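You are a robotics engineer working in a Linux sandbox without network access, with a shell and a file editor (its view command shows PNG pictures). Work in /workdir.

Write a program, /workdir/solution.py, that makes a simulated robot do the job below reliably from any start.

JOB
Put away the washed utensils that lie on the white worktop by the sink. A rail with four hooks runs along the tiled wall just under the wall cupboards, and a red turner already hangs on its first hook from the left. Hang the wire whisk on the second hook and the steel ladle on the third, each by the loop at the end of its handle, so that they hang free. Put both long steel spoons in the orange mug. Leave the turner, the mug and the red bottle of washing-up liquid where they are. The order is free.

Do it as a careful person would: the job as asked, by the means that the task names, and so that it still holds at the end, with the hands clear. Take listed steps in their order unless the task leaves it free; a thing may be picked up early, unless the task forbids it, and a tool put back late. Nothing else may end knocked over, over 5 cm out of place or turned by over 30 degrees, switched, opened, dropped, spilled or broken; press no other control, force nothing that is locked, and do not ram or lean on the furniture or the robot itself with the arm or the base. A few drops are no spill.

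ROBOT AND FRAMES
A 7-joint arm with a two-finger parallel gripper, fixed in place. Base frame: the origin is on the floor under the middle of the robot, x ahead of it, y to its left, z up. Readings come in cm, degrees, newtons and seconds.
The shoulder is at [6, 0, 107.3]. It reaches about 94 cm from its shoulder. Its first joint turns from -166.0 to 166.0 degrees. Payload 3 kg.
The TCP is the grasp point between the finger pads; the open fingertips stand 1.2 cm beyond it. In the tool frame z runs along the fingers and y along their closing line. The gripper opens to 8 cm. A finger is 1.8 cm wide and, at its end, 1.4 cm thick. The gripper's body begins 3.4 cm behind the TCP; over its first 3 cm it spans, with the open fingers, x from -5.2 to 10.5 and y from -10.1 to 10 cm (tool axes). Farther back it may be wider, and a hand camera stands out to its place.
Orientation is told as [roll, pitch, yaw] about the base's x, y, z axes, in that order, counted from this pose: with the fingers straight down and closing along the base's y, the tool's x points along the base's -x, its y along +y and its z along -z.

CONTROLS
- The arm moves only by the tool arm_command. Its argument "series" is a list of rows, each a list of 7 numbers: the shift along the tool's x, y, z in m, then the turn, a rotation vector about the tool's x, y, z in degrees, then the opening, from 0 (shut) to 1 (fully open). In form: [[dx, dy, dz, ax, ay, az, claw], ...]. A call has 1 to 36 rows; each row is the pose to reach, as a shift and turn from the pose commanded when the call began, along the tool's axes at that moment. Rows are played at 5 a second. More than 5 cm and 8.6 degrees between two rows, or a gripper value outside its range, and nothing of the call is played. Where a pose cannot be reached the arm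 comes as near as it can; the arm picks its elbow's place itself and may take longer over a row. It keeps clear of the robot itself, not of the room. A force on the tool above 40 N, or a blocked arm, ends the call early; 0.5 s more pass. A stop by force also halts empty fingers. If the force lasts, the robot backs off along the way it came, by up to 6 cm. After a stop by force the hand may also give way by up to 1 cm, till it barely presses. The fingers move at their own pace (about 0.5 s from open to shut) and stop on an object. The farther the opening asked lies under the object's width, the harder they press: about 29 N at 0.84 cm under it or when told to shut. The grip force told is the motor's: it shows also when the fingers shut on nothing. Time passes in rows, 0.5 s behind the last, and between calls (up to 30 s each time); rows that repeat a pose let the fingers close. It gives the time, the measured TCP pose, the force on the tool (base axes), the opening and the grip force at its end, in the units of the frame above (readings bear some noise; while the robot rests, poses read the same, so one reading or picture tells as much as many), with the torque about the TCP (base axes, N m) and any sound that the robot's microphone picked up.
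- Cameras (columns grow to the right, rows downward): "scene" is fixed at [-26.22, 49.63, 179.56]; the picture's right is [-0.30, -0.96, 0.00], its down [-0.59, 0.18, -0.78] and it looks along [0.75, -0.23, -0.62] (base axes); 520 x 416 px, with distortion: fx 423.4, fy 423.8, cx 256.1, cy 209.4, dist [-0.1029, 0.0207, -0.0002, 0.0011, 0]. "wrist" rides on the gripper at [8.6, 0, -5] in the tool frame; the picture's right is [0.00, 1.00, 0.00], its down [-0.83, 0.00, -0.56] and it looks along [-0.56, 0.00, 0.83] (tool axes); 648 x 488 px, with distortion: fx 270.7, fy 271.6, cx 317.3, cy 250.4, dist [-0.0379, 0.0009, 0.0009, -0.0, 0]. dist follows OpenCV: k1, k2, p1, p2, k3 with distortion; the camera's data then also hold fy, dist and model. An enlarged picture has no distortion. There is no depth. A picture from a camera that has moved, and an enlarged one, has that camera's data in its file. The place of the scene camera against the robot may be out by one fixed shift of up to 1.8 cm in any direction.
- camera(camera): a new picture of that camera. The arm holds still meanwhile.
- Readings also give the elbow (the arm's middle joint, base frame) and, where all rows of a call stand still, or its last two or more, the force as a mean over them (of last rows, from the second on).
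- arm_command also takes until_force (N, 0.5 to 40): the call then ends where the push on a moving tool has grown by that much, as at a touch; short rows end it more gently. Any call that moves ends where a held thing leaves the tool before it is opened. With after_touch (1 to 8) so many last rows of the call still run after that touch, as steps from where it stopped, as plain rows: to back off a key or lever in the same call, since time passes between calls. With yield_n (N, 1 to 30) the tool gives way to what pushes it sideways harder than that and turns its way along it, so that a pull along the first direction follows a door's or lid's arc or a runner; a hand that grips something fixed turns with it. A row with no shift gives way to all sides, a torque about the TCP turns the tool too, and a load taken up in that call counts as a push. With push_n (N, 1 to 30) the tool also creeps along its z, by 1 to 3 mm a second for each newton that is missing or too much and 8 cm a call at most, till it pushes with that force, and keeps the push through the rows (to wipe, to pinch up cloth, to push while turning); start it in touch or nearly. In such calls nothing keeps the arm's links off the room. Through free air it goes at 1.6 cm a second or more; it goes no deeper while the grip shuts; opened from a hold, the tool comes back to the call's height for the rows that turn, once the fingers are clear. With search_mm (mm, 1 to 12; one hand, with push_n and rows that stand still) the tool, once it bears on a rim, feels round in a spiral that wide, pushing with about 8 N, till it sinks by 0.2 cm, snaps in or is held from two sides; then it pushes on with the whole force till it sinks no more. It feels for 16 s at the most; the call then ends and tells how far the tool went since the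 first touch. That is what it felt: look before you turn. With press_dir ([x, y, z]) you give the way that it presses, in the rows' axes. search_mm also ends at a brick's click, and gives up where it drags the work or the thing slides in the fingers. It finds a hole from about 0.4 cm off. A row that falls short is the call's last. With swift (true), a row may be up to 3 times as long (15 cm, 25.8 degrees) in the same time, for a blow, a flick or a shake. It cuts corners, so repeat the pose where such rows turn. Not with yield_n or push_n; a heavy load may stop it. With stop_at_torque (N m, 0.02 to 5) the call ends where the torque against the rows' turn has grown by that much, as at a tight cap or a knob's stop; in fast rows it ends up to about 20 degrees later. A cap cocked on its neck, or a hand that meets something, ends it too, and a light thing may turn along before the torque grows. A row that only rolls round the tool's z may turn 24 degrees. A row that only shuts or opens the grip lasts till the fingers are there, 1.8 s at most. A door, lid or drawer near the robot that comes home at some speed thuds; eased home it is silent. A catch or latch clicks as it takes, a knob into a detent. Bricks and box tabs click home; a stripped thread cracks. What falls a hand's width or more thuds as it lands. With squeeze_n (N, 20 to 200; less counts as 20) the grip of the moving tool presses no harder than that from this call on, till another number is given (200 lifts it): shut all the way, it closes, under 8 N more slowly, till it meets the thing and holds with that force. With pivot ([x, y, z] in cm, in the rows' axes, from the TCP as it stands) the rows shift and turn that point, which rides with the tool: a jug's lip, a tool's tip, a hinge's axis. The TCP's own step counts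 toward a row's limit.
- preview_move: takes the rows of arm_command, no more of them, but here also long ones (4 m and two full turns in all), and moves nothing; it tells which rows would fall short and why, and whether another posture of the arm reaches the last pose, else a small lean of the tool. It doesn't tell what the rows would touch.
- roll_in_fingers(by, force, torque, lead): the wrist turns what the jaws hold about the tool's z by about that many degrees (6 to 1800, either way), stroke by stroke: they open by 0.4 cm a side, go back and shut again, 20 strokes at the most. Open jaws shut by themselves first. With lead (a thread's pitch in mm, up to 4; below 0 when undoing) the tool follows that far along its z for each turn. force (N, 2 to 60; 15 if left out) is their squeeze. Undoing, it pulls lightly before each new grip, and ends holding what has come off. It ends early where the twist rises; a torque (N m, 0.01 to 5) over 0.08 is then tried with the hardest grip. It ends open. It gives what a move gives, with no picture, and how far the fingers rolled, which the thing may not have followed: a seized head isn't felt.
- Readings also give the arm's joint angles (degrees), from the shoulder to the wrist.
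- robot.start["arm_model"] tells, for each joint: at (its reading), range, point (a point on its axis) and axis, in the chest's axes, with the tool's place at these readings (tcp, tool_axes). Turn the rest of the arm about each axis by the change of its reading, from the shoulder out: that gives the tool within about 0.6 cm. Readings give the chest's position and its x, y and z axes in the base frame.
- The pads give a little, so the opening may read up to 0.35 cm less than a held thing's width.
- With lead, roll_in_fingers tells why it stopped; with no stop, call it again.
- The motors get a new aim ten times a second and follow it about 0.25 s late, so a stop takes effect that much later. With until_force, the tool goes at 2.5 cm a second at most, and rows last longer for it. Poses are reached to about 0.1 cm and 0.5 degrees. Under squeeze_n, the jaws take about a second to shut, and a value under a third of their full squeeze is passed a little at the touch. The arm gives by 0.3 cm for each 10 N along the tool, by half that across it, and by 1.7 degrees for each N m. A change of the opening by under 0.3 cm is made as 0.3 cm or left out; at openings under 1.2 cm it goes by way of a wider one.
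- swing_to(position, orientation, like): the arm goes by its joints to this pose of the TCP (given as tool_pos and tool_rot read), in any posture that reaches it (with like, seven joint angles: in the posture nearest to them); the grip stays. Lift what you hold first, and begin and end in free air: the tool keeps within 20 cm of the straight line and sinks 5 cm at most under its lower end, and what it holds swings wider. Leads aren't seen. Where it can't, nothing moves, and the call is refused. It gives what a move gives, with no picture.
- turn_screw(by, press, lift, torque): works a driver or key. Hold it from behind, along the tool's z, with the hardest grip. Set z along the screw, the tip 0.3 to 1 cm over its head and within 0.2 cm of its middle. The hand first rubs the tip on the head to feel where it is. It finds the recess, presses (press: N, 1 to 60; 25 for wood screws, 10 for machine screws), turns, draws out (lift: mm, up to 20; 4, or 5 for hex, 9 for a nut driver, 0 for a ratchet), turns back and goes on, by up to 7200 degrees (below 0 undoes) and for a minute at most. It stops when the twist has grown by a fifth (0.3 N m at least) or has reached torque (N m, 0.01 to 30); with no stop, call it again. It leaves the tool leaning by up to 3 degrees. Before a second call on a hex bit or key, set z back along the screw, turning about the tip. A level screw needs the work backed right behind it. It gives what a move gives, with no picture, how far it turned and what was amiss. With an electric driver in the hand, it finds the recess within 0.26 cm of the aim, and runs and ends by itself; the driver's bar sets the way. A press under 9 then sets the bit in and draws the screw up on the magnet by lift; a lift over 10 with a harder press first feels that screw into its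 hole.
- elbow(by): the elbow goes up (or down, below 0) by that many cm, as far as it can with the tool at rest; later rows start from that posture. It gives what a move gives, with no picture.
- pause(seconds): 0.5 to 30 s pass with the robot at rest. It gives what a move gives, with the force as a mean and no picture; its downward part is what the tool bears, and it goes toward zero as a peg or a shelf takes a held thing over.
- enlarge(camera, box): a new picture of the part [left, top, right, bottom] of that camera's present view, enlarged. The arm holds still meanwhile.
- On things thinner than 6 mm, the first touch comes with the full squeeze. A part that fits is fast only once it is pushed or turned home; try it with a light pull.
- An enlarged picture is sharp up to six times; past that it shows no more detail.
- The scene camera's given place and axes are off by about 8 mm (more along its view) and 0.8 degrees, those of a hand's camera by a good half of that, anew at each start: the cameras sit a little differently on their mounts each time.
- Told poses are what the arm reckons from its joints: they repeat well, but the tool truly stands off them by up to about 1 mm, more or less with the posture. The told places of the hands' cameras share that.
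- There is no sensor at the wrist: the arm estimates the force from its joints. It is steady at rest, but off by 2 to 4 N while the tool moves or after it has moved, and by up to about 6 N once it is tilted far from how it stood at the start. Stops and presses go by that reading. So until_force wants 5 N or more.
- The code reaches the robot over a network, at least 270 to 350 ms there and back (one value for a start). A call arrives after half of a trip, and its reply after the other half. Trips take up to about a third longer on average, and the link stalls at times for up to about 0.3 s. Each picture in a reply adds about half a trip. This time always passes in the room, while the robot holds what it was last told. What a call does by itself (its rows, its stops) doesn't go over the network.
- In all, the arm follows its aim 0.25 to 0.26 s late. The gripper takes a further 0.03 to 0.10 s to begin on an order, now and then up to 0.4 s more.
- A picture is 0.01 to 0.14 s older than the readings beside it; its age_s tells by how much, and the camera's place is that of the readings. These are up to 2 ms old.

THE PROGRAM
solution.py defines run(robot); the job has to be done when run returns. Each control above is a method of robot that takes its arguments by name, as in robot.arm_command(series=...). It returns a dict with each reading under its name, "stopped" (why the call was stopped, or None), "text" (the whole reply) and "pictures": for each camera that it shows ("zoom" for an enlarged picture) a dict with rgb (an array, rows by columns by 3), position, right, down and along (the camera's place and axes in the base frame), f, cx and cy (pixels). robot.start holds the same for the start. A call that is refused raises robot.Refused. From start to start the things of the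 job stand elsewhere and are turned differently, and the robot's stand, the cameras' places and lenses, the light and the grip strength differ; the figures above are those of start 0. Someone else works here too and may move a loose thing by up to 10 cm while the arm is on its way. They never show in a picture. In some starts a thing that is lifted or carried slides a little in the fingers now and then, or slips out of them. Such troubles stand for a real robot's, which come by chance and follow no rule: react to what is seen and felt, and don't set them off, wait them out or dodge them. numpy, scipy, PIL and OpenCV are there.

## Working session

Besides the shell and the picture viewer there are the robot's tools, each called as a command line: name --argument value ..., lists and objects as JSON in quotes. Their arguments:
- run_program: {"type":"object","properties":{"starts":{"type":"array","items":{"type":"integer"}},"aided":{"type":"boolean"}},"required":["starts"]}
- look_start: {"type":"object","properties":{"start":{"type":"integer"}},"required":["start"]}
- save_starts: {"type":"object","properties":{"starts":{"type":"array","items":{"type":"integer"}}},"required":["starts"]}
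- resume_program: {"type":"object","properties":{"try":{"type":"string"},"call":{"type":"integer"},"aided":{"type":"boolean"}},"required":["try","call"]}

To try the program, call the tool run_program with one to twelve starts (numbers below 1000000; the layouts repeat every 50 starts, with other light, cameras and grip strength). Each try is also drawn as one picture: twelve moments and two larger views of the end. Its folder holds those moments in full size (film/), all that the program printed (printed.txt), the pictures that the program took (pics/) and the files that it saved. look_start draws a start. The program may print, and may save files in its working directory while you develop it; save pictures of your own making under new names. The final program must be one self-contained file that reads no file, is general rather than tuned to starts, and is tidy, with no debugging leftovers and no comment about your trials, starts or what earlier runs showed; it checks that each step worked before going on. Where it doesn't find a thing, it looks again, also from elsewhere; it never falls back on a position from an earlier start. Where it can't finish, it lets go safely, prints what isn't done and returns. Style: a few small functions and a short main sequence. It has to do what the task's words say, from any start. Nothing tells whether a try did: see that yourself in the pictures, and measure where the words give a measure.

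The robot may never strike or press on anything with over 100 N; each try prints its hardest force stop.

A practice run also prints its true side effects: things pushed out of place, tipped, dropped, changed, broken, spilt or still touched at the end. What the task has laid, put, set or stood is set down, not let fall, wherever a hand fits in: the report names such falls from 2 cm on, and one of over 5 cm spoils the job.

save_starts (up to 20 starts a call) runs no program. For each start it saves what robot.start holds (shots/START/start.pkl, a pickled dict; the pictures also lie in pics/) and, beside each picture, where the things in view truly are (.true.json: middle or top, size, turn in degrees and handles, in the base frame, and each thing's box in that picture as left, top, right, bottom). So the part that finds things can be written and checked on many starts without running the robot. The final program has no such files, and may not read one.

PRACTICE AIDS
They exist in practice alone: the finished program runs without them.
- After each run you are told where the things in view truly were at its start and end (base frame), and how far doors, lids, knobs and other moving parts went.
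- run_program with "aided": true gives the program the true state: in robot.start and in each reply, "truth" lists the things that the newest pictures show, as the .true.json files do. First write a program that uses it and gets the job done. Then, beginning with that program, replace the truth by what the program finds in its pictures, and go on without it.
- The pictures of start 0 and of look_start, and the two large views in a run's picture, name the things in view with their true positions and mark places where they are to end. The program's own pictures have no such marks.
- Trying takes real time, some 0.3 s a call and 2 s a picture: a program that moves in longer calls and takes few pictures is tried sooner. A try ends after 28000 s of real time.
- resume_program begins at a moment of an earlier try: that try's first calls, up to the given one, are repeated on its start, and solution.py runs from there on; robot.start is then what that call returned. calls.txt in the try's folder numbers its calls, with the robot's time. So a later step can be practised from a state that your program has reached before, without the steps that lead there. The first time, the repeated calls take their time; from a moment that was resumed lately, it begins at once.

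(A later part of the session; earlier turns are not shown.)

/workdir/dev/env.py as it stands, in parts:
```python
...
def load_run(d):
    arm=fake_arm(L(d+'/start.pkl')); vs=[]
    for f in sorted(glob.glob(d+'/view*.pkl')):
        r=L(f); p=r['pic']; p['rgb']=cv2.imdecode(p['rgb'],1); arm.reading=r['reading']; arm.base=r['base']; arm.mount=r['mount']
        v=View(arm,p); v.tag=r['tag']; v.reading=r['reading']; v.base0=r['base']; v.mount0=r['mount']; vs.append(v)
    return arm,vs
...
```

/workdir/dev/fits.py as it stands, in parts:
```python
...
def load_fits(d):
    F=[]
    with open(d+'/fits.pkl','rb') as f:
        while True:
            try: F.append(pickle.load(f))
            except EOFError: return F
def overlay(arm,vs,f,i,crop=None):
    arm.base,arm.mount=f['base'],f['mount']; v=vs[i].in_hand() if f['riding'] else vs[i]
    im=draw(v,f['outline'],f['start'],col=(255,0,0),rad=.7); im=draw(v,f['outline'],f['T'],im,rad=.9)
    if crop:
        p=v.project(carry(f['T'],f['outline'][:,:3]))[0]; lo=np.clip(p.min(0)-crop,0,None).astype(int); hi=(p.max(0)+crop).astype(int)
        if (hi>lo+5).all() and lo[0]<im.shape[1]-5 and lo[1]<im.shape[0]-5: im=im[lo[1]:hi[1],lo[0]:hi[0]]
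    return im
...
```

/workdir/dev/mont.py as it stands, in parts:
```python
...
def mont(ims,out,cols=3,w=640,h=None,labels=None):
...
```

```bash
cd /workdir/dev && python fits.py ../runs/014_start4 | tail -12; python - <<'EOF'
from fits import *
d='/workdir/runs/014_start4'; arm,vs=load_run(d); F=load_fits(d)
ims=[];lab=[]
for f in F:
    if f['by'] in('find_hook','thread_whisk','see_held') and f['ids'][0] in (5,13,14,15,17):
        for i in f['ids']: ims.append(overlay(arm,vs,f,i)); lab.append(f"{i} {f['by']} {f['score']:.2f}")
for i in (18,19,21,22,24,32,33,30,31): ims.append(vs[i].rgb); lab.append(i)
mont(ims,'/workdir/v/a.png',4,400,labels=lab)
EOF
```

```text
79 settle [12] 0.67 [ 0.02 -0.03  0.    0.    0.    0.16]
80 see_held [13] 1.01 [ 0.11  0.05 -0.05 -5.33  3.32 -0.31]
81 see_held [14] 0.73 [-0.04  0.07 -0.12  1.7  -2.21  0.31]
82 thread_whisk [15, 16] 0.30 [ 0.05  0.26 -0.04  0.    0.    0.  ]
83 see_held [17] 0.77 [ 0.16  0.02 -0.1  -2.94  1.37 -0.13]
84 see_held [20] 0.67 [-0.04  0.01 -0.05  3.21 -0.69  0.62]
85 find_hook [25, 26] 0.65 [-0.73  0.02  0.08  0.    0.    0.  ]
86 settle [27] 0.40 [-0.82 -0.08  0.    0.    0.    0.71]
87 settle [28] 0.38 [-0.2   0.09  0.    0.    0.   -1.6 ]
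88 see_held [29] 1.37 [ 0.   -0.1  -0.04  0.   -0.27  0.02]
89 see_held [30] 0.70 [ 0.    0.25  0.04 -0.    2.69 -0.22]
90 see_held [31] 0.75 [-0.   -0.07 -0.02 -0.    0.02  0.48]
```

View /workdir/v/a.png

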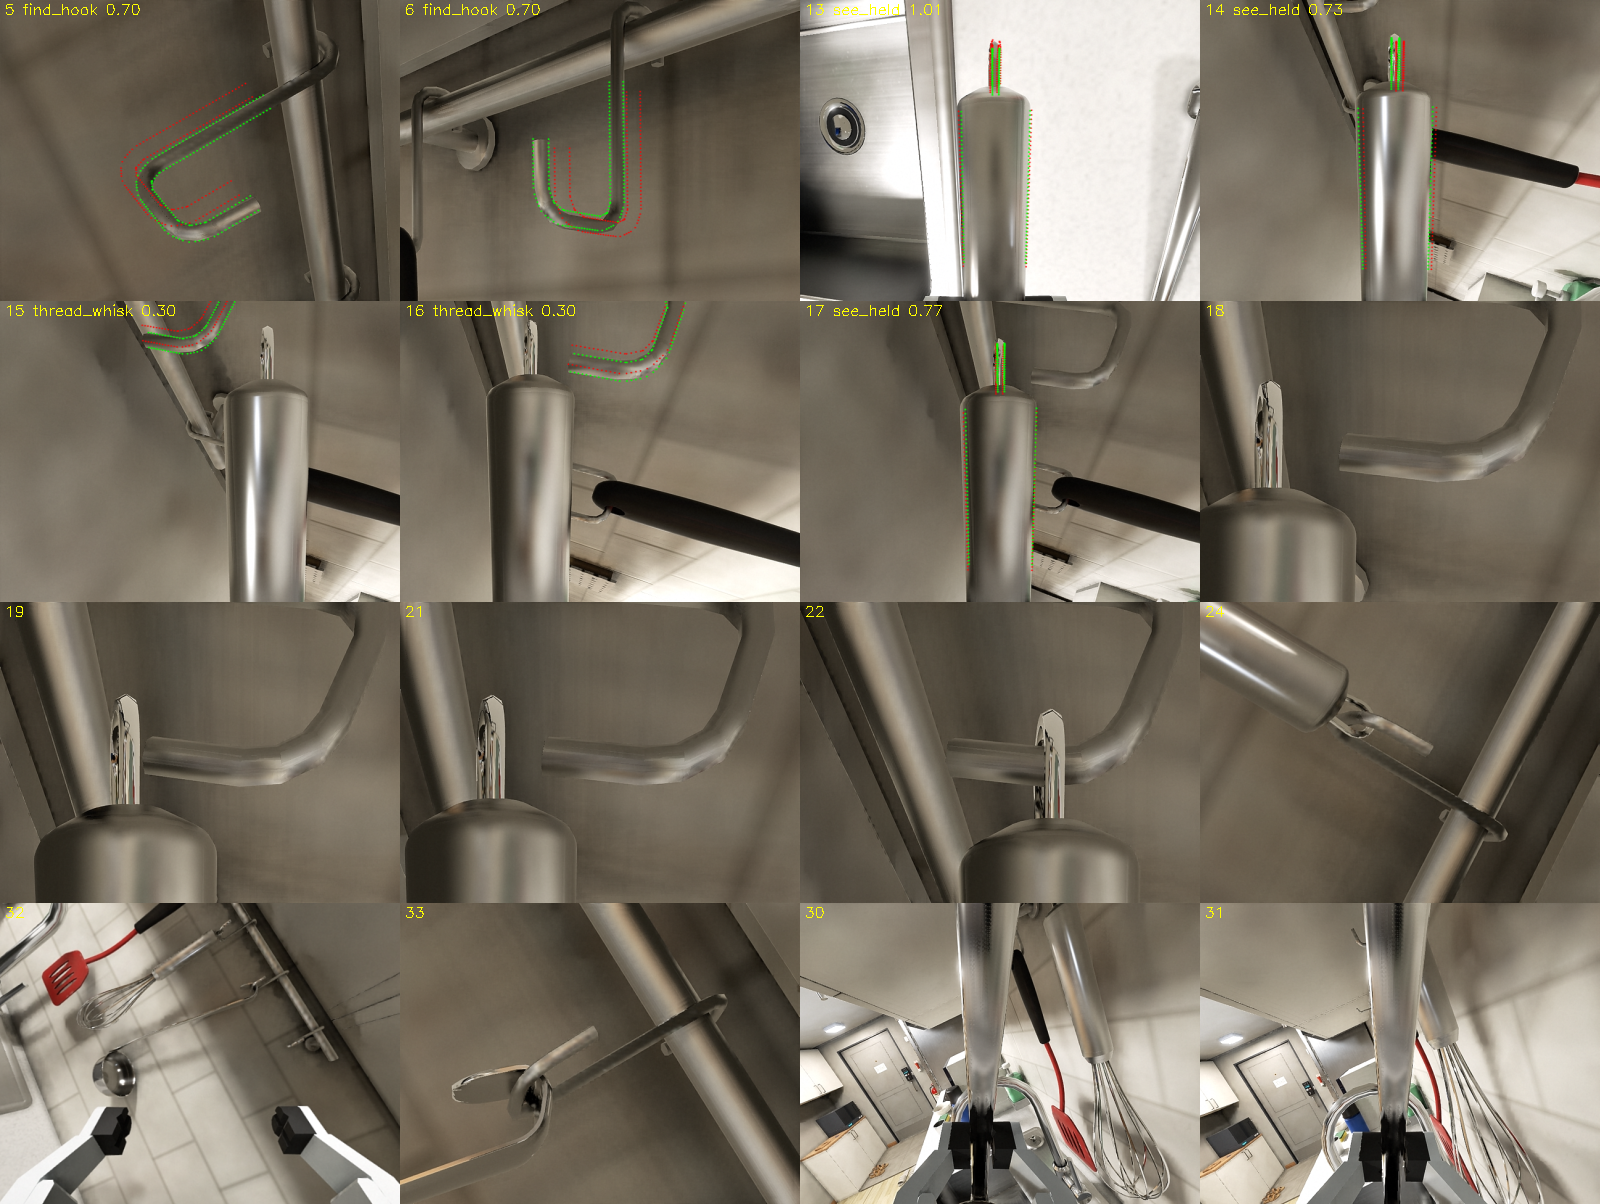

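```bash
cd /workdir && ls -la . src dev runs | head -120 && wc -l src/* && cat build.sh logs.sh
```

```text
.:
total 100
drwxr-xr-x  9 agent agent  4096 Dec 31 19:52 .
drwxr-xr-x 22 root  root   4096 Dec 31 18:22 ..
-rwxr-xr-x  1 agent agent   199 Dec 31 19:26 build.sh
drwxr-xr-x  2 agent agent  4096 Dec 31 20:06 dev
-rwxr-xr-x  1 agent agent   143 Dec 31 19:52 logs.sh
drwxr-xr-x  2 agent agent  4096 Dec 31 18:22 pics
drwxr-xr-x 26 agent agent  4096 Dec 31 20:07 runs
drwxr-xr-x 42 agent agent  4096 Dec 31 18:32 shots
-rw-r--r--  1 agent agent 55533 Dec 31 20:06 solution.py
drwxr-xr-x  2 agent agent  4096 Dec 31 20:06 src
drwxr-xr-x  3 agent agent  4096 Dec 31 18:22 start0
drwxr-xr-x  2 agent agent  4096 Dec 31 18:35 v

dev:
total 236
drwxr-xr-x 2 agent agent 4096 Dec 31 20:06 .
drwxr-xr-x 9 agent agent 4096 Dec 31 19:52 ..
-rw-r--r-- 1 agent agent 2695 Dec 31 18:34 base0.py
-rw-r--r-- 1 agent agent 6602 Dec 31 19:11 bases.pkl
-rw-r--r-- 1 agent agent 8576 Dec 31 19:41 d_view_old.txt
-rw-r--r-- 1 agent agent 1839 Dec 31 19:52 dbg.py
-rw-r--r-- 1 agent agent 2328 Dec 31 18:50 env.py
-rw-r--r-- 1 agent agent 1173 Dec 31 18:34 ex1.py
-rw-r--r-- 1 agent agent 1042 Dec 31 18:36 ex2.py
-rw-r--r-- 1 agent agent 1650 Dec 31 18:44 ex3.py
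-rw-r--r-- 1 agent agent 1494 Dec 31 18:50 ex4.py
-rw-r--r-- 1 agent agent  776 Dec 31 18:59 ex5.py
-rw-r--r-- 1 agent agent  456 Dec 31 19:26 ex6.py
-rw-r--r-- 1 agent agent  553 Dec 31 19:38 ex7.py
-rw-r--r-- 1 agent agent 1466 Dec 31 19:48 ex8.py
-rw-r--r-- 1 agent agent  774 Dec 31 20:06 ex9.py
-rw-r--r-- 1 agent agent 1442 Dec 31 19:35 fits.py
-rw-r--r-- 1 agent agent 1911 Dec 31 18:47 hang1.py
-rw-r--r-- 1 agent agent 1520 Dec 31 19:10 hang2.py
-rw-r--r-- 1 agent agent 1876 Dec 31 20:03 hang3.py
-rw-r--r-- 1 agent agent  442 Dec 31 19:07 ladleT.pkl
-rw-r--r-- 1 agent agent  918 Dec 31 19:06 m0.py
-rw-r--r-- 1 agent agent  900 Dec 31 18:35 mont.py
-rw-r--r-- 1 agent agent  176 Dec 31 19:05 mount10.npy
-rw-r--r-- 1 agent agent  176 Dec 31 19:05 mount2.npy
-rw-r--r-- 1 agent agent  176 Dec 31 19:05 mount7.npy
-rw-r--r-- 1 agent agent 2860 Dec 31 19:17 old_kitchen.txt
-rw-r--r-- 1 agent agent 1892 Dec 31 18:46 rect.py
-rw-r--r-- 1 agent agent  231 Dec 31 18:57 show.py
-rw-r--r-- 1 agent agent  951 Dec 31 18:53 t_cal.py
-rw-r--r-- 1 agent agent 1000 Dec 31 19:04 t_cal2.py
-rw-r--r-- 1 agent agent 1281 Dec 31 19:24 t_find.py
-rw-r--r-- 1 agent agent  527 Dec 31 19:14 t_find2.py
-rw-r--r-- 1 agent agent  858 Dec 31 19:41 t_fit.py
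-rw-r--r-- 1 agent agent  473 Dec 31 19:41 t_fit2.py
-rw-r--r-- 1 agent agent 1479 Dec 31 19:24 t_grasp.py
-rw-r--r-- 1 agent agent 1057 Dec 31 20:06 t_hang.py
-rw-r--r-- 1 agent agent 1595 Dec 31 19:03 t_he.py
-rw-r--r-- 1 agent agent  777 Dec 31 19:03 t_he2.py
-rw-r--r-- 1 agent agent  557 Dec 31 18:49 t_kitchen.py
-rw-r--r-- 1 agent agent  261 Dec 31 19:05 t_m1.py
-rw-r--r-- 1 agent agent 1158 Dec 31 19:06 t_m2.py
-rw-r--r-- 1 agent agent  624 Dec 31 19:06 t_m3.py
-rw-r--r-- 1 agent agent  459 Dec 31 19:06 t_m4.py
-rw-r--r-- 1 agent agent 2055 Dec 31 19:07 t_m5.py
-rw-r--r-- 1 agent agent  662 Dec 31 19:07 t_m6.py
-rw-r--r-- 1 agent agent  773 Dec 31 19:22 t_mug.py
-rw-r--r-- 1 agent agent  555 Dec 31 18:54 t_pad.py
-rw-r--r-- 1 agent agent 1080 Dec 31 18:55 t_pad2.py
-rw-r--r-- 1 agent agent 1362 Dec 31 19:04 t_pad3.py
-rw-r--r-- 1 agent agent  635 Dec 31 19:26 t_plan.py
-rw-r--r-- 1 agent agent  912 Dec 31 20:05 t_strip.py
-rw-r--r-- 1 agent agent  898 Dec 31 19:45 t_surv.py
-rw-r--r-- 1 agent agent  586 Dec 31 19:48 t_surv2.py
-rw-r--r-- 1 agent agent  641 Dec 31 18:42 truth.py
-rw-r--r-- 1 agent agent  602 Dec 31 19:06 whiskT.pkl

runs:
total 104
drwxr-xr-x 26 agent agent 4096 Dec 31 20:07 .
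drwxr-xr-x  9 agent agent 4096 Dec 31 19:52 ..
drwxr-xr-x  3 agent agent 4096 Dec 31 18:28 002_start1
drwxr-xr-x  4 agent agent 4096 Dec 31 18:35 004_start3
drwxr-xr-x  4 agent agent 4096 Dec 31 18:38 005_start2
drwxr-xr-x  4 agent agent 4096 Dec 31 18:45 006_start2
drwxr-xr-x  4 agent agent 4096 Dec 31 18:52 007_start10
drwxr-xr-x  4 agent agent 4096 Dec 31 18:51 007_start18
drwxr-xr-x  4 agent agent 4096 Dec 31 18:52 007_start2
drwxr-xr-x  4 agent agent 4096 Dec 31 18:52 007_start7
drwxr-xr-x  4 agent agent 4096 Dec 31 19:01 008_start10
drwxr-xr-x  4 agent agent 4096 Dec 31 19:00 008_start2
drwxr-xr-x  4 agent agent 4096 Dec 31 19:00 008_start7
drwxr-xr-x  4 agent agent 4096 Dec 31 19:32 009_start0
drwxr-xr-x  4 agent agent 4096 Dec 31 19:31 009_start1
drwxr-xr-x  4 agent agent 4096 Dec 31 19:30 009_start6
drwxr-xr-x  4 agent agent 4096 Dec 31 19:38 010_start1
drwxr-xr-x  4 agent agent 4096 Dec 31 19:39 011_start1
drwxr-xr-x  4 agent agent 4096 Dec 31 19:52 012_start0
drwxr-xr-x  4 agent agent 4096 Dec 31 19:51 012_start1
drwxr-xr-x  4 agent agent 4096 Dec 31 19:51 012_start3
drwxr-xr-x  4 agent agent 4096 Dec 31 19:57 013_start3
drwxr-xr-x  4 agent agent 4096 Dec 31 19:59 013_start5
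drwxr-xr-x  4 agent agent 4096 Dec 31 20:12 014_start16
drwxr-xr-x  4 agent agent 4096 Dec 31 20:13 014_start4
drwxr-xr-x  4 agent agent 4096 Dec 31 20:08 014_start6

src:
total 76
drwxr-xr-x 2 agent agent  4096 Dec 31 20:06 .
drwxr-xr-x 9 agent agent  4096 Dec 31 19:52 ..
-rw-r--r-- 1 agent agent  1996 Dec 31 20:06 a_geometry.py
-rw-r--r-- 1 agent agent  5557 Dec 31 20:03 b_model.py
-rw-r--r-- 1 agent agent 12266 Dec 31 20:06 c_arm.py
-rw-r--r-- 1 agent agent  9449 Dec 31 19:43 d_view.py
-rw-r--r-- 1 agent agent  2038 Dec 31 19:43 e_kitchen.py
-rw-r--r-- 1 agent agent  4963 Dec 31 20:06 f_things.py
-rw-r--r-- 1 agent agent  2027 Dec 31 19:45 g_survey.py
-rw-r--r-- 1 agent agent  6562 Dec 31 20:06 h_pick.py
-rw-r--r-- 1 agent agent  8062 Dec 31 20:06 i_hang.py
   73 src/a_geometry.py
   99 src/b_model.py
  212 src/c_arm.py
  176 src/d_view.py
   38 src/e_kitchen.py
   70 src/f_things.py
   50 src/g_survey.py
  145 src/h_pick.py
  134 src/i_hang.py
  997 total
#!/bin/sh
cd /workdir; cat src/[a-y]_*.py dev/dbg.py dev/$1.py > solution.py; python -c "import ast;ast.parse(open('/workdir/solution.py').read())"; python -m pyflakes solution.py 2>/dev/null | head
#!/bin/sh
n=${1:-$(ls /workdir/runs | tail -1 | cut -c1-3)}
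for d in /workdir/runs/${n}_*; do echo "== $d"; cut -c1-${2:-220} $d/log.txt; done
```

```bash
cd /workdir && cat src/a_geometry.py src/b_model.py src/c_arm.py
```

```text
"""Hang the whisk and the ladle on their hooks and stand both long spoons in the mug.

Lengths are in cm, angles in degrees and poses are 4 x 4 matrices.  Once the kitchen has been found in the
pictures, all is reckoned in its frame: x towards the wall, y to the left along it, z up from the floor, with
the origin under the second hook.
"""
import contextlib
import copy
import itertools

import cv2
import numpy as np
from scipy import ndimage
from scipy.optimize import least_squares, minimize
from scipy.spatial.transform import Rotation

X, Y, Z = np.eye(3)
RANDOM = np.random.default_rng(0)


class Failed(Exception):
    """A step did not work."""


# ---------------------------------------------------------------- geometry

def unit(v):
    return np.asarray(v, float) / np.linalg.norm(v, axis=-1, keepdims=True)


def pose(position=(0, 0, 0), axes=np.eye(3)):
    T = np.eye(4)
    T[:3, :3], T[:3, 3] = axes, position
    return T


def turn(axis, angle):
    return pose(axes=Rotation.from_rotvec(np.asarray(axis, float) * angle, degrees=True).as_matrix())


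def nudge(six):
    """The pose made of a shift and a rotation vector."""
    return pose(six[:3]) @ turn(six[3:], 1)


def as_six(T):
    return np.r_[T[:3, 3], Rotation.from_matrix(T[:3, :3]).as_rotvec(degrees=True)]


def between(A, B):
    """Pose B as seen from pose A."""
    return np.linalg.solve(A, B)


def carry(T, points):
    return np.asarray(points, float) @ T[:3, :3].T + T[:3, 3]


def carry_balls(T, balls):
    return np.c_[carry(T, balls[:, :3]), balls[:, 3]]


def ball_row(first, last, count):
    """Balls (x, y, z, radius) evenly spaced from one to another."""
    return np.linspace(first, last, count)


def glide(A, B, step, swivel):
    """Poses after A up to B, at most so many cm and degrees apart."""
    six = as_six(between(A, B))
    count = int(max(np.linalg.norm(six[:3]) / step, np.linalg.norm(six[3:]) / swivel)) + 1
    return [A @ nudge(six * (k + 1) / count) for k in range(count)]


# ---------------------------------------------------------------- the arm and the kitchen as bodies

LINKS = [(0, 0, 0), (0, 0, -90), (0, 31.6, 90), (8.25, 0, 90), (-8.25, 38.4, -90), (0, 0, 90), (8.8, 0, 90)]
SENSE, ZERO = np.array([1, 1, 1, -1, 1, -1, 1]), np.array([0, 0, 0, 0, 0, 180, 180])
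LOWEST, HIGHEST = np.array([-160, -95, -160, 33, -160, -29, -206]), np.array([160, 95, 160, 166, 160, 157, 116])
SHOULDER, WRIST_TO_TCP = np.array([6, 0, 107.3]), 20.7
FINGERS_DOWN = np.diag([-1.0, 1, -1])
ARM_BALLS = {2: [(0, 0, -18, 6.2), (0, 0, -10, 6.2), (4, 2, -4, 6.2), (8.25, 5, 0, 6)],
             3: [(0, 0, 5, 6), (-4, 4, 1, 6.2), (-8.25, 10, 0, 6.2)],
             4: [(0, 0, -22, 6), (0, 4, -18, 5), (0, 8, -13, 3.8), (0, 9, -8, 3.8), (0, 8.3, 0, 5.2), (0, 4, 0, 5.4)],
             5: [(0, 0, 0.8, 5.2), (8.8, 4.3, 0, 5.3), (8.8, -1.5, 0, 4.8)]}
HAND_BALLS = np.vstack([ball_row((0, -8.3, z, 2.1), (0, 8.3, z, 2.1), 9) for z in (-5.2, -8.2)]
                       + [[(0, 0, -13.5, 5), (0, 7.5, -12, 2.8), (0, -7.5, -12, 2.8), (-3.8, 0, -6.4, 2.9),
                           (5.5, 0, -8, 1.4), (9.4, 0, -6.2, 2.4)]])
STAND_BALLS = np.vstack([ball_row((4, 0, 80, 11), (6, 0, 107, 10), 4), ball_row((-16, 17, 76, 4), (-16, 17, 150, 4), 14),
                         ball_row((-13, 10, 155, 9), (-13, 26, 155, 9), 3)])

WORKTOP = 91.0
FRONT, RIGHT_END, WALL = -56.5, -92.0, 5.5
SINK = (-47.0, 3.0, -6.5, 46.5)
FURNITURE = np.array([                                 # boxes: lowest corner, highest corner
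    [(FRONT, -300, 0), (99, 300, WORKTOP)],
    [(FRONT - 4, -300, 0), (99, 300, 86)],             # handles of the floor units
    [(WALL, -300, 0), (99, 300, 300)],
    [(-27.8, -300, 151.5), (99, 300, 300)],            # wall cupboards
    [(-32.5, -300, 155), (99, 300, 300)],              # their handles
    [(1.2, -30, 146), (99, 20, 150)],                  # rail
    [(-22.5, 18, 110), (3, 23, 128.5)],                # tap
    [(-5, 10, 91), (3, 26, 112)],
    [(-22, 32, 91), (99, 300, 128)],                   # second tap and soap
    [(-60, 50, 91), (99, 300, 135)],                   # things beyond the sink
    [(-1.5, 8.3, 119), (2, 11.7, 144)],                # turner
    [(-2, 6, 110), (2, 14, 120)],
    [(-6, -42, 91), (2, -34, 113)],                    # bottle
    [(-25.2, -67.3, 91), (99, -44.7, 115)],            # waste dryer
    [(-27, -60, 110), (-24, -52, 115)],
    [(-25, -91, 91), (99, -69.5, 132.5)],              # water purifier
    [(-38, -91, 116), (99, -69.5, 132.5)],
    [(-37.5, -88.5, 91), (99, -71.5, 93.3)],           # its tray
    [(-60, -300, 0), (99, -93, 104)],                  # things on the next table
    [(-30, -300, 0), (99, -91, 150)]])


def link_poses(base, joints):
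    """For n postures, the poses of the seven links and of the tool: n x 8 x 4 x 4."""
    angles = np.radians(np.atleast_2d(joints) * SENSE + ZERO)
    T, poses = base @ pose(SHOULDER), []
    for (length, offset, twist), c, s in zip(LINKS, np.cos(angles.T), np.sin(angles.T)):
        ct, st = np.cos(np.radians(twist)), np.sin(np.radians(twist))
        step = np.tile([[0, 0, 0, length], [0, 0, -st, -st * offset], [0, 0, ct, ct * offset], [0, 0, 0, 1]], (len(c), 1, 1))
        step[:, :3, :2] = np.array([[c, -s], [s * ct, c * ct], [s * st, c * st]]).transpose(2, 0, 1)
        T = T @ step
        poses.append(T)
    return np.stack(poses + [T @ pose(WRIST_TO_TCP * Z)], 1)


def solve_joints(base, goal, seeds, rounds=40):
    """The postures near the seeds that bring the tool to the goal, and which of them do."""
    joints = np.array(np.atleast_2d(seeds), float)
    for _ in range(rounds):
        links = link_poses(base, joints)
        tool = links[:, 7]
        miss = np.c_[(goal[:3, 3] - tool[:, :3, 3]) / 30,
                     Rotation.from_matrix(goal[:3, :3] @ tool[:, :3, :3].transpose(0, 2, 1)).as_rotvec()]
        there = np.abs(miss).max(1) < 0.002
        if there.all():
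            break
        axes = links[:, :7, :3, 2] * SENSE[:, None]
        J = np.concatenate([np.cross(axes, tool[:, None, :3, 3] - links[:, :7, :3, 3]) / 30, axes], 2)
        J[((joints <= LOWEST) | (joints >= HIGHEST)) & (RANDOM.random(joints.shape) < 0.7)] = 0
        step = (J @ np.linalg.solve(J.transpose(0, 2, 1) @ J + 0.001 * np.eye(6), miss[..., None]))[..., 0]
        step *= 0.5 / np.maximum(np.abs(step).max(1, keepdims=True), 0.5)
        joints = np.clip(joints + np.degrees(step), LOWEST, HIGHEST)
    return joints, there


def placed(poses, balls):
    """Balls that ride on each of n poses: n x balls x 4."""
    balls = np.asarray(balls, float)
    centres = balls[:, :3] @ poses[:, :3, :3].transpose(0, 2, 1) + poses[:, None, :3, 3]
    return np.concatenate([centres, np.broadcast_to(balls[:, 3:], centres.shape[:2] + (1,))], 2)


def gap_to_boxes(balls, boxes):
    outside = np.maximum(boxes[:, 0] - balls[..., None, :3], balls[..., None, :3] - boxes[:, 1])
    distance = np.linalg.norm(np.maximum(outside, 0), axis=-1) + np.minimum(outside.max(-1), 0)
    return (distance - balls[..., 3:]).min((-1, -2), initial=99)


def gap_to_balls(balls, others):
    distance = np.linalg.norm(balls[..., :, None, :3] - others[..., None, :, :3], axis=-1)
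    return (distance - balls[..., :, None, 3] - others[..., None, :, 3]).min((-1, -2), initial=99)


def finger_balls(opening):
    return np.array([(x, side * (opening / 2 + y), z, r) for side in (-1, 1)
                     for x, y, z, r in ((0.3, 0.7, 0.5, 0.7), (-0.3, 0.7, 0.5, 0.7), (0, 0.7, -0.5, 0.9), (0, 1.7, -2.2, 1.2))])


# ---------------------------------------------------------------- moving

NO_BALLS = np.zeros((0, 4))
OVER_THINGS = WORKTOP + 9                              # between places the hand keeps above all that lies about


class Arm:
    """The robot, with what is known of the room round it."""

    def __init__(self, robot):
        self.robot = robot
        self.base = np.eye(4)                          # the robot's place in the kitchen
        self.mount = np.eye(4)                         # the hand camera's true place, seen from its told one
        self.clutter = {}                              # balls round each loose thing, by name
        self.load = NO_BALLS                           # balls round the held thing, in the tool's frame
        self.reading = robot.start
        self.told = self.measured()                    # the pose last commanded, in the robot's frame
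        self.opening = min(8.0, self.width)

    def measured(self):
        axes = Rotation.from_euler("xyz", self.reading["tool_rot"], degrees=True).as_matrix() @ FINGERS_DOWN
        return pose(self.reading["tool_pos"], axes)

    tool = property(lambda self: self.base @ self.measured())
    aim = property(lambda self: self.base @ self.told)
    joints = property(lambda self: np.array(self.reading["joint angles"], float))
    width = property(lambda self: self.reading["gripper_width"])

    @contextlib.contextmanager
    def allowing(self, name):
        """For a while, let the hand come to the named thing."""
        balls = self.clutter.pop(name)
        try:
            yield
        finally:
            self.clutter[name] = balls

    def gap(self, balls, boxes=FURNITURE):
        """For n sets of balls, the room that each leaves."""
        around = np.vstack([carry_balls(self.base, STAND_BALLS[4:]), *self.clutter.values()])
        return np.minimum(gap_to_boxes(balls, boxes), gap_to_balls(balls, around))

    def hand_room(self, tools, opening=None):
        """For n poses of the tool, the room round the hand and its load.  Only the fingers may touch the worktop."""
        fingers = np.vstack([finger_balls(self.opening if opening is None else opening), self.load])
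        return np.minimum(self.gap(placed(tools, HAND_BALLS)), self.gap(placed(tools, fingers), FURNITURE[2:]) + 0.3)

    def room(self, joints, opening=None, above=0):
        """For n postures, the room round the arm, its hand and its load; the last two also keep above a height."""
        links = link_poses(self.base, joints)
        limbs = {k: placed(links[:, k], balls) for k, balls in ARM_BALLS.items()}
        hand, load = placed(links[:, 7], np.vstack([HAND_BALLS, finger_balls(self.opening)])), placed(links[:, 7], self.load)
        trunk = np.concatenate([limbs[2], placed(np.tile(self.base, (len(links), 1, 1)), STAND_BALLS[:4])], 1)
        return np.min([self.hand_room(links[:, 7], opening), self.gap(np.concatenate([*limbs.values()], 1)),
                       gap_to_balls(np.concatenate([limbs[5], hand], 1), trunk) - 1,
                       gap_to_balls(load, np.concatenate([trunk, limbs[3], limbs[4]], 1)),
                       np.concatenate([hand, load], 1).dot([0, 0, 1, -1]).min(1) - above], 0)

    def ranked(self, tools, costs, opening=None):
        """The numbers of those poses that are free and within reach, the cheapest and most comfortable first."""
        tools = np.array(tools)
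        wrist = tools[:, :3, 3] - WRIST_TO_TCP * tools[:, :3, 2] - carry(self.base, SHOULDER)
        reach = np.hypot((wrist * tools[:, :3, 2]).sum(1), np.linalg.norm(np.cross(wrist, tools[:, :3, 2]), axis=1) - LINKS[6][0])
        room = self.hand_room(tools, opening)
        costs = costs + 2 * np.exp(-np.maximum(room, 0)) + np.exp((np.minimum(reach, 72) - 70) / 2)
        return [k for k in np.argsort(costs) if room[k] > 0.4 and reach[k] < 70.8]

    def plan(self, ways, opening=None):
        """The first of the ways that the arm can follow, as its number and the best posture to begin it in."""
        for number, way in enumerate(ways):
            poses = [T for A, B in zip(way, way[1:]) for T in glide(A, B, 3, 10)]
            if self.hand_room(np.array([way[0], *poses]), opening).min() < 0.3:
                continue
            starts = self.postures(way[0])
            paths = [self.follow(joints, poses) for joints in starts[self.room(starts, opening) > 0.3][:12]] if len(starts) else []
            paths = [path for path in paths if path is not None and self.room(path, opening).min() > 0.3]
            paths = [(self.strain(path).max() + np.exp(2 - self.room(path, opening).min()) / 4, path[0]) for path in paths]
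            if paths:
                return number, min(paths, key=lambda path: path[0] + np.abs(path[1] - self.joints).mean() / 100)[1]
        raise Failed("the arm can't get there")

    def postures(self, goal, count=60):
        """Postures that put the tool at the goal, the handiest first."""
        seeds = RANDOM.uniform(LOWEST, HIGHEST, (count, 7))
        reach = carry(np.linalg.inv(self.base), goal[:3, 3]) - SHOULDER
        seeds[:, :3] = RANDOM.normal((np.degrees(np.arctan2(reach[1], reach[0])), 10, 0), (35, 30, 45), (count, 3))
        seeds[0] = self.joints
        joints, there = solve_joints(self.base, goal, np.clip(seeds, LOWEST, HIGHEST))
        joints = joints[there]
        return joints[np.argsort(self.strain(joints) + np.abs(joints - self.joints).mean(1) / 100)]

    def strain(self, joints):
        """How near postures are to the joints' limits, to a straight wrist and to a dropped elbow."""
        slack = np.minimum(joints - LOWEST, HIGHEST - joints)
        elbow = link_poses(self.base, joints)[:, 3, 2, 3]
        return np.exp(-slack / 8).sum(1) + np.exp(-(joints[:, 5] / 12) ** 2) / 2 + (140 - elbow) / 25

    def follow(self, joints, poses):
        """The postures that a posture passes through along the poses, or None where it can't."""
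        path = [joints]
        for goal in poses:
            joints, there = solve_joints(self.base, goal, path[-1])
            if not there[0] or np.abs(joints[0] - path[-1]).max() > 35:
                return None
            path.append(joints[0])

    def route(self, goal):
        """Postures on a free way from the present one to the goal, by two random trees that grow together."""
        ends = np.array([self.joints, goal])
        at_ends = self.room(ends, above=OVER_THINGS)

        def free(a, b):
            line = np.linspace(a, b, int(np.abs(b - a).max() / 2) + 2)
            from_ends = np.abs(line[:, None] - ends).max(2)
            return (self.room(line, above=OVER_THINGS) > np.minimum(3, (at_ends - 0.3 + from_ends / 12).min(1))).all()

        trees = [[[ends[0]]], [[ends[1]]]]
        for attempt in range(1500):
            spread = min(attempt * 2, 70)
            sample = np.clip(ends[0] + RANDOM.random() * (ends[1] - ends[0]) + RANDOM.normal(0, spread, 7), LOWEST, HIGHEST)
            grown = []
            for tree in trees:
                branch = min(tree, key=lambda way: np.linalg.norm(way[-1] - sample))
                for node in (sample, branch[-1] + 20 * unit(sample - branch[-1] + 1e-9)):
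                    if free(branch[-1], node):
                        tree.append(branch + [node])
                        grown += [tree[-1]] * (node is sample)
                        break
            if len(grown) == 2:
                way = grown[0] + grown[1][-2::-1]
                short = [0]
                while short[-1] < len(way) - 1:
                    short.append(next(k for k in range(len(way) - 1, short[-1], -1)
                                      if k == short[-1] + 1 or free(way[short[-1]], way[k])))
                return [way[k] for k in short]
        raise Failed("no free way for the arm")

    def swing(self, start, goal, depth=0):
        """Go straight in the joints, in pieces that the robot will take as they are."""
        path = link_poses(np.eye(4), np.linspace(start, goal, 9))[:, 7]
        places = path[:, :3, 3]
        bulge = np.linalg.norm(places - np.linspace(places[0], places[-1], 9), axis=1).max()
        if bulge < 10 and places[:, 2].min() > places[[0, -1], 2].min() - 3:
            angles = Rotation.from_matrix(path[-1, :3, :3] @ FINGERS_DOWN).as_euler("xyz", degrees=True)
            try:
                self.reading = self.robot.swing_to(position=places[-1].tolist(), orientation=angles.tolist(), like=goal.tolist())
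                return self.arrived(path[-1])
            except self.robot.Refused as refusal:
                if depth > 2:
                    raise Failed(f"the arm refused a way: {refusal}")
        self.swing(start, (start + goal) / 2, depth + 1)
        self.swing((start + goal) / 2, goal, depth + 1)

    def arrived(self, told, may_stop=False):
        off = as_six(between(told, self.measured()))
        short = np.linalg.norm(off[:3]) > 0.8 or np.linalg.norm(off[3:]) > 4
        self.told = self.measured() if self.reading["stopped"] or short else told
        if (self.reading["stopped"] or short) and not may_stop:
            raise Failed(f"the arm stopped: {self.reading['stopped'] or 'short of its aim'}")

    def travel(self, goal):
        way = self.route(goal)
        for start, end in zip(way, way[1:]):
            self.swing(start, end)

    def move(self, *poses, step=4.0, swivel=8.0, openings=(), **options):
        """Take the tool through the poses in straight lines, then the fingers through the openings."""
        rows = [(T, self.opening) for A, B in zip((self.aim, *poses), poses) for T in glide(A, B, step, swivel)]
        rows += [(poses[-1] if poses else self.aim, opening) for opening in openings]
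        self.opening = rows[-1][1]
        for k in range(0, len(rows), 36):
            series = [[*(as_six(between(self.aim, T)) / (100, 100, 100, 1, 1, 1)), opening / 8] for T, opening in rows[k:k + 36]]
            self.reading = self.robot.arm_command(series=np.array(series).tolist(), **options)
            self.arrived(between(self.base, rows[k:k + 36][-1][0]), "until_force" in options)
            if self.reading["stopped"]:
                break

    def look(self, points=None, margin=1.0):
        """A picture from the hand camera, enlarged round the points if any are given."""
        if points is None:
            return View(self, self.robot.camera(camera="wrist")["pictures"]["wrist"])
        start = self.robot.start["pictures"]["wrist"]
        size = np.array(start["rgb"].shape[1::-1])
        seen = carry(np.linalg.inv(self.tool @ self.lens), np.atleast_2d(points))
        pixels = start["f"] * seen[:, :2] / seen[:, 2:] + (start["cx"], start["cy"])
        half = np.ptp(pixels, axis=0) / 2 + margin * start["f"] / seen[:, 2].min()
        half = size * np.clip((half / size).max(), 1 / 12, 0.499)
        middle = np.clip((pixels.max(0) + pixels.min(0)) / 2, half, size - half)
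        box = np.r_[middle - half, middle + half].round().astype(int).tolist()
        return View(self, self.robot.enlarge(camera="wrist", box=box)["pictures"]["zoom"])

    @property
    def lens(self):
        """The hand camera's pose in the tool's frame."""
        start = self.robot.start
        axes = Rotation.from_euler("xyz", start["tool_rot"], degrees=True).as_matrix() @ FINGERS_DOWN
        return between(pose(start["tool_pos"], axes), camera_pose(start["pictures"]["wrist"])) @ self.mount

    def face(self, target, eyes, rolls=range(0, 360, 30)):
        """Go where the hand camera looks at the target from the first of the eyes that it can get to."""
        for eye in eyes:
            along = unit(np.subtract(target, eye))
            right = unit(np.cross(along, Z + 0.01 * X))
            upright = pose(eye, np.c_[right, np.cross(along, right), along])
            joints = np.vstack([self.postures(upright @ turn(Z, roll) @ turn(X, -12) @ np.linalg.inv(self.lens), 8) for roll in rolls])
            joints = joints[self.room(joints, above=OVER_THINGS) > 2] if len(joints) else joints
            if len(joints):
                return self.travel(joints[np.argmin(self.strain(joints) + np.abs(joints - self.joints).mean(1) / 25)])
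        raise Failed("no free place to look from")
```

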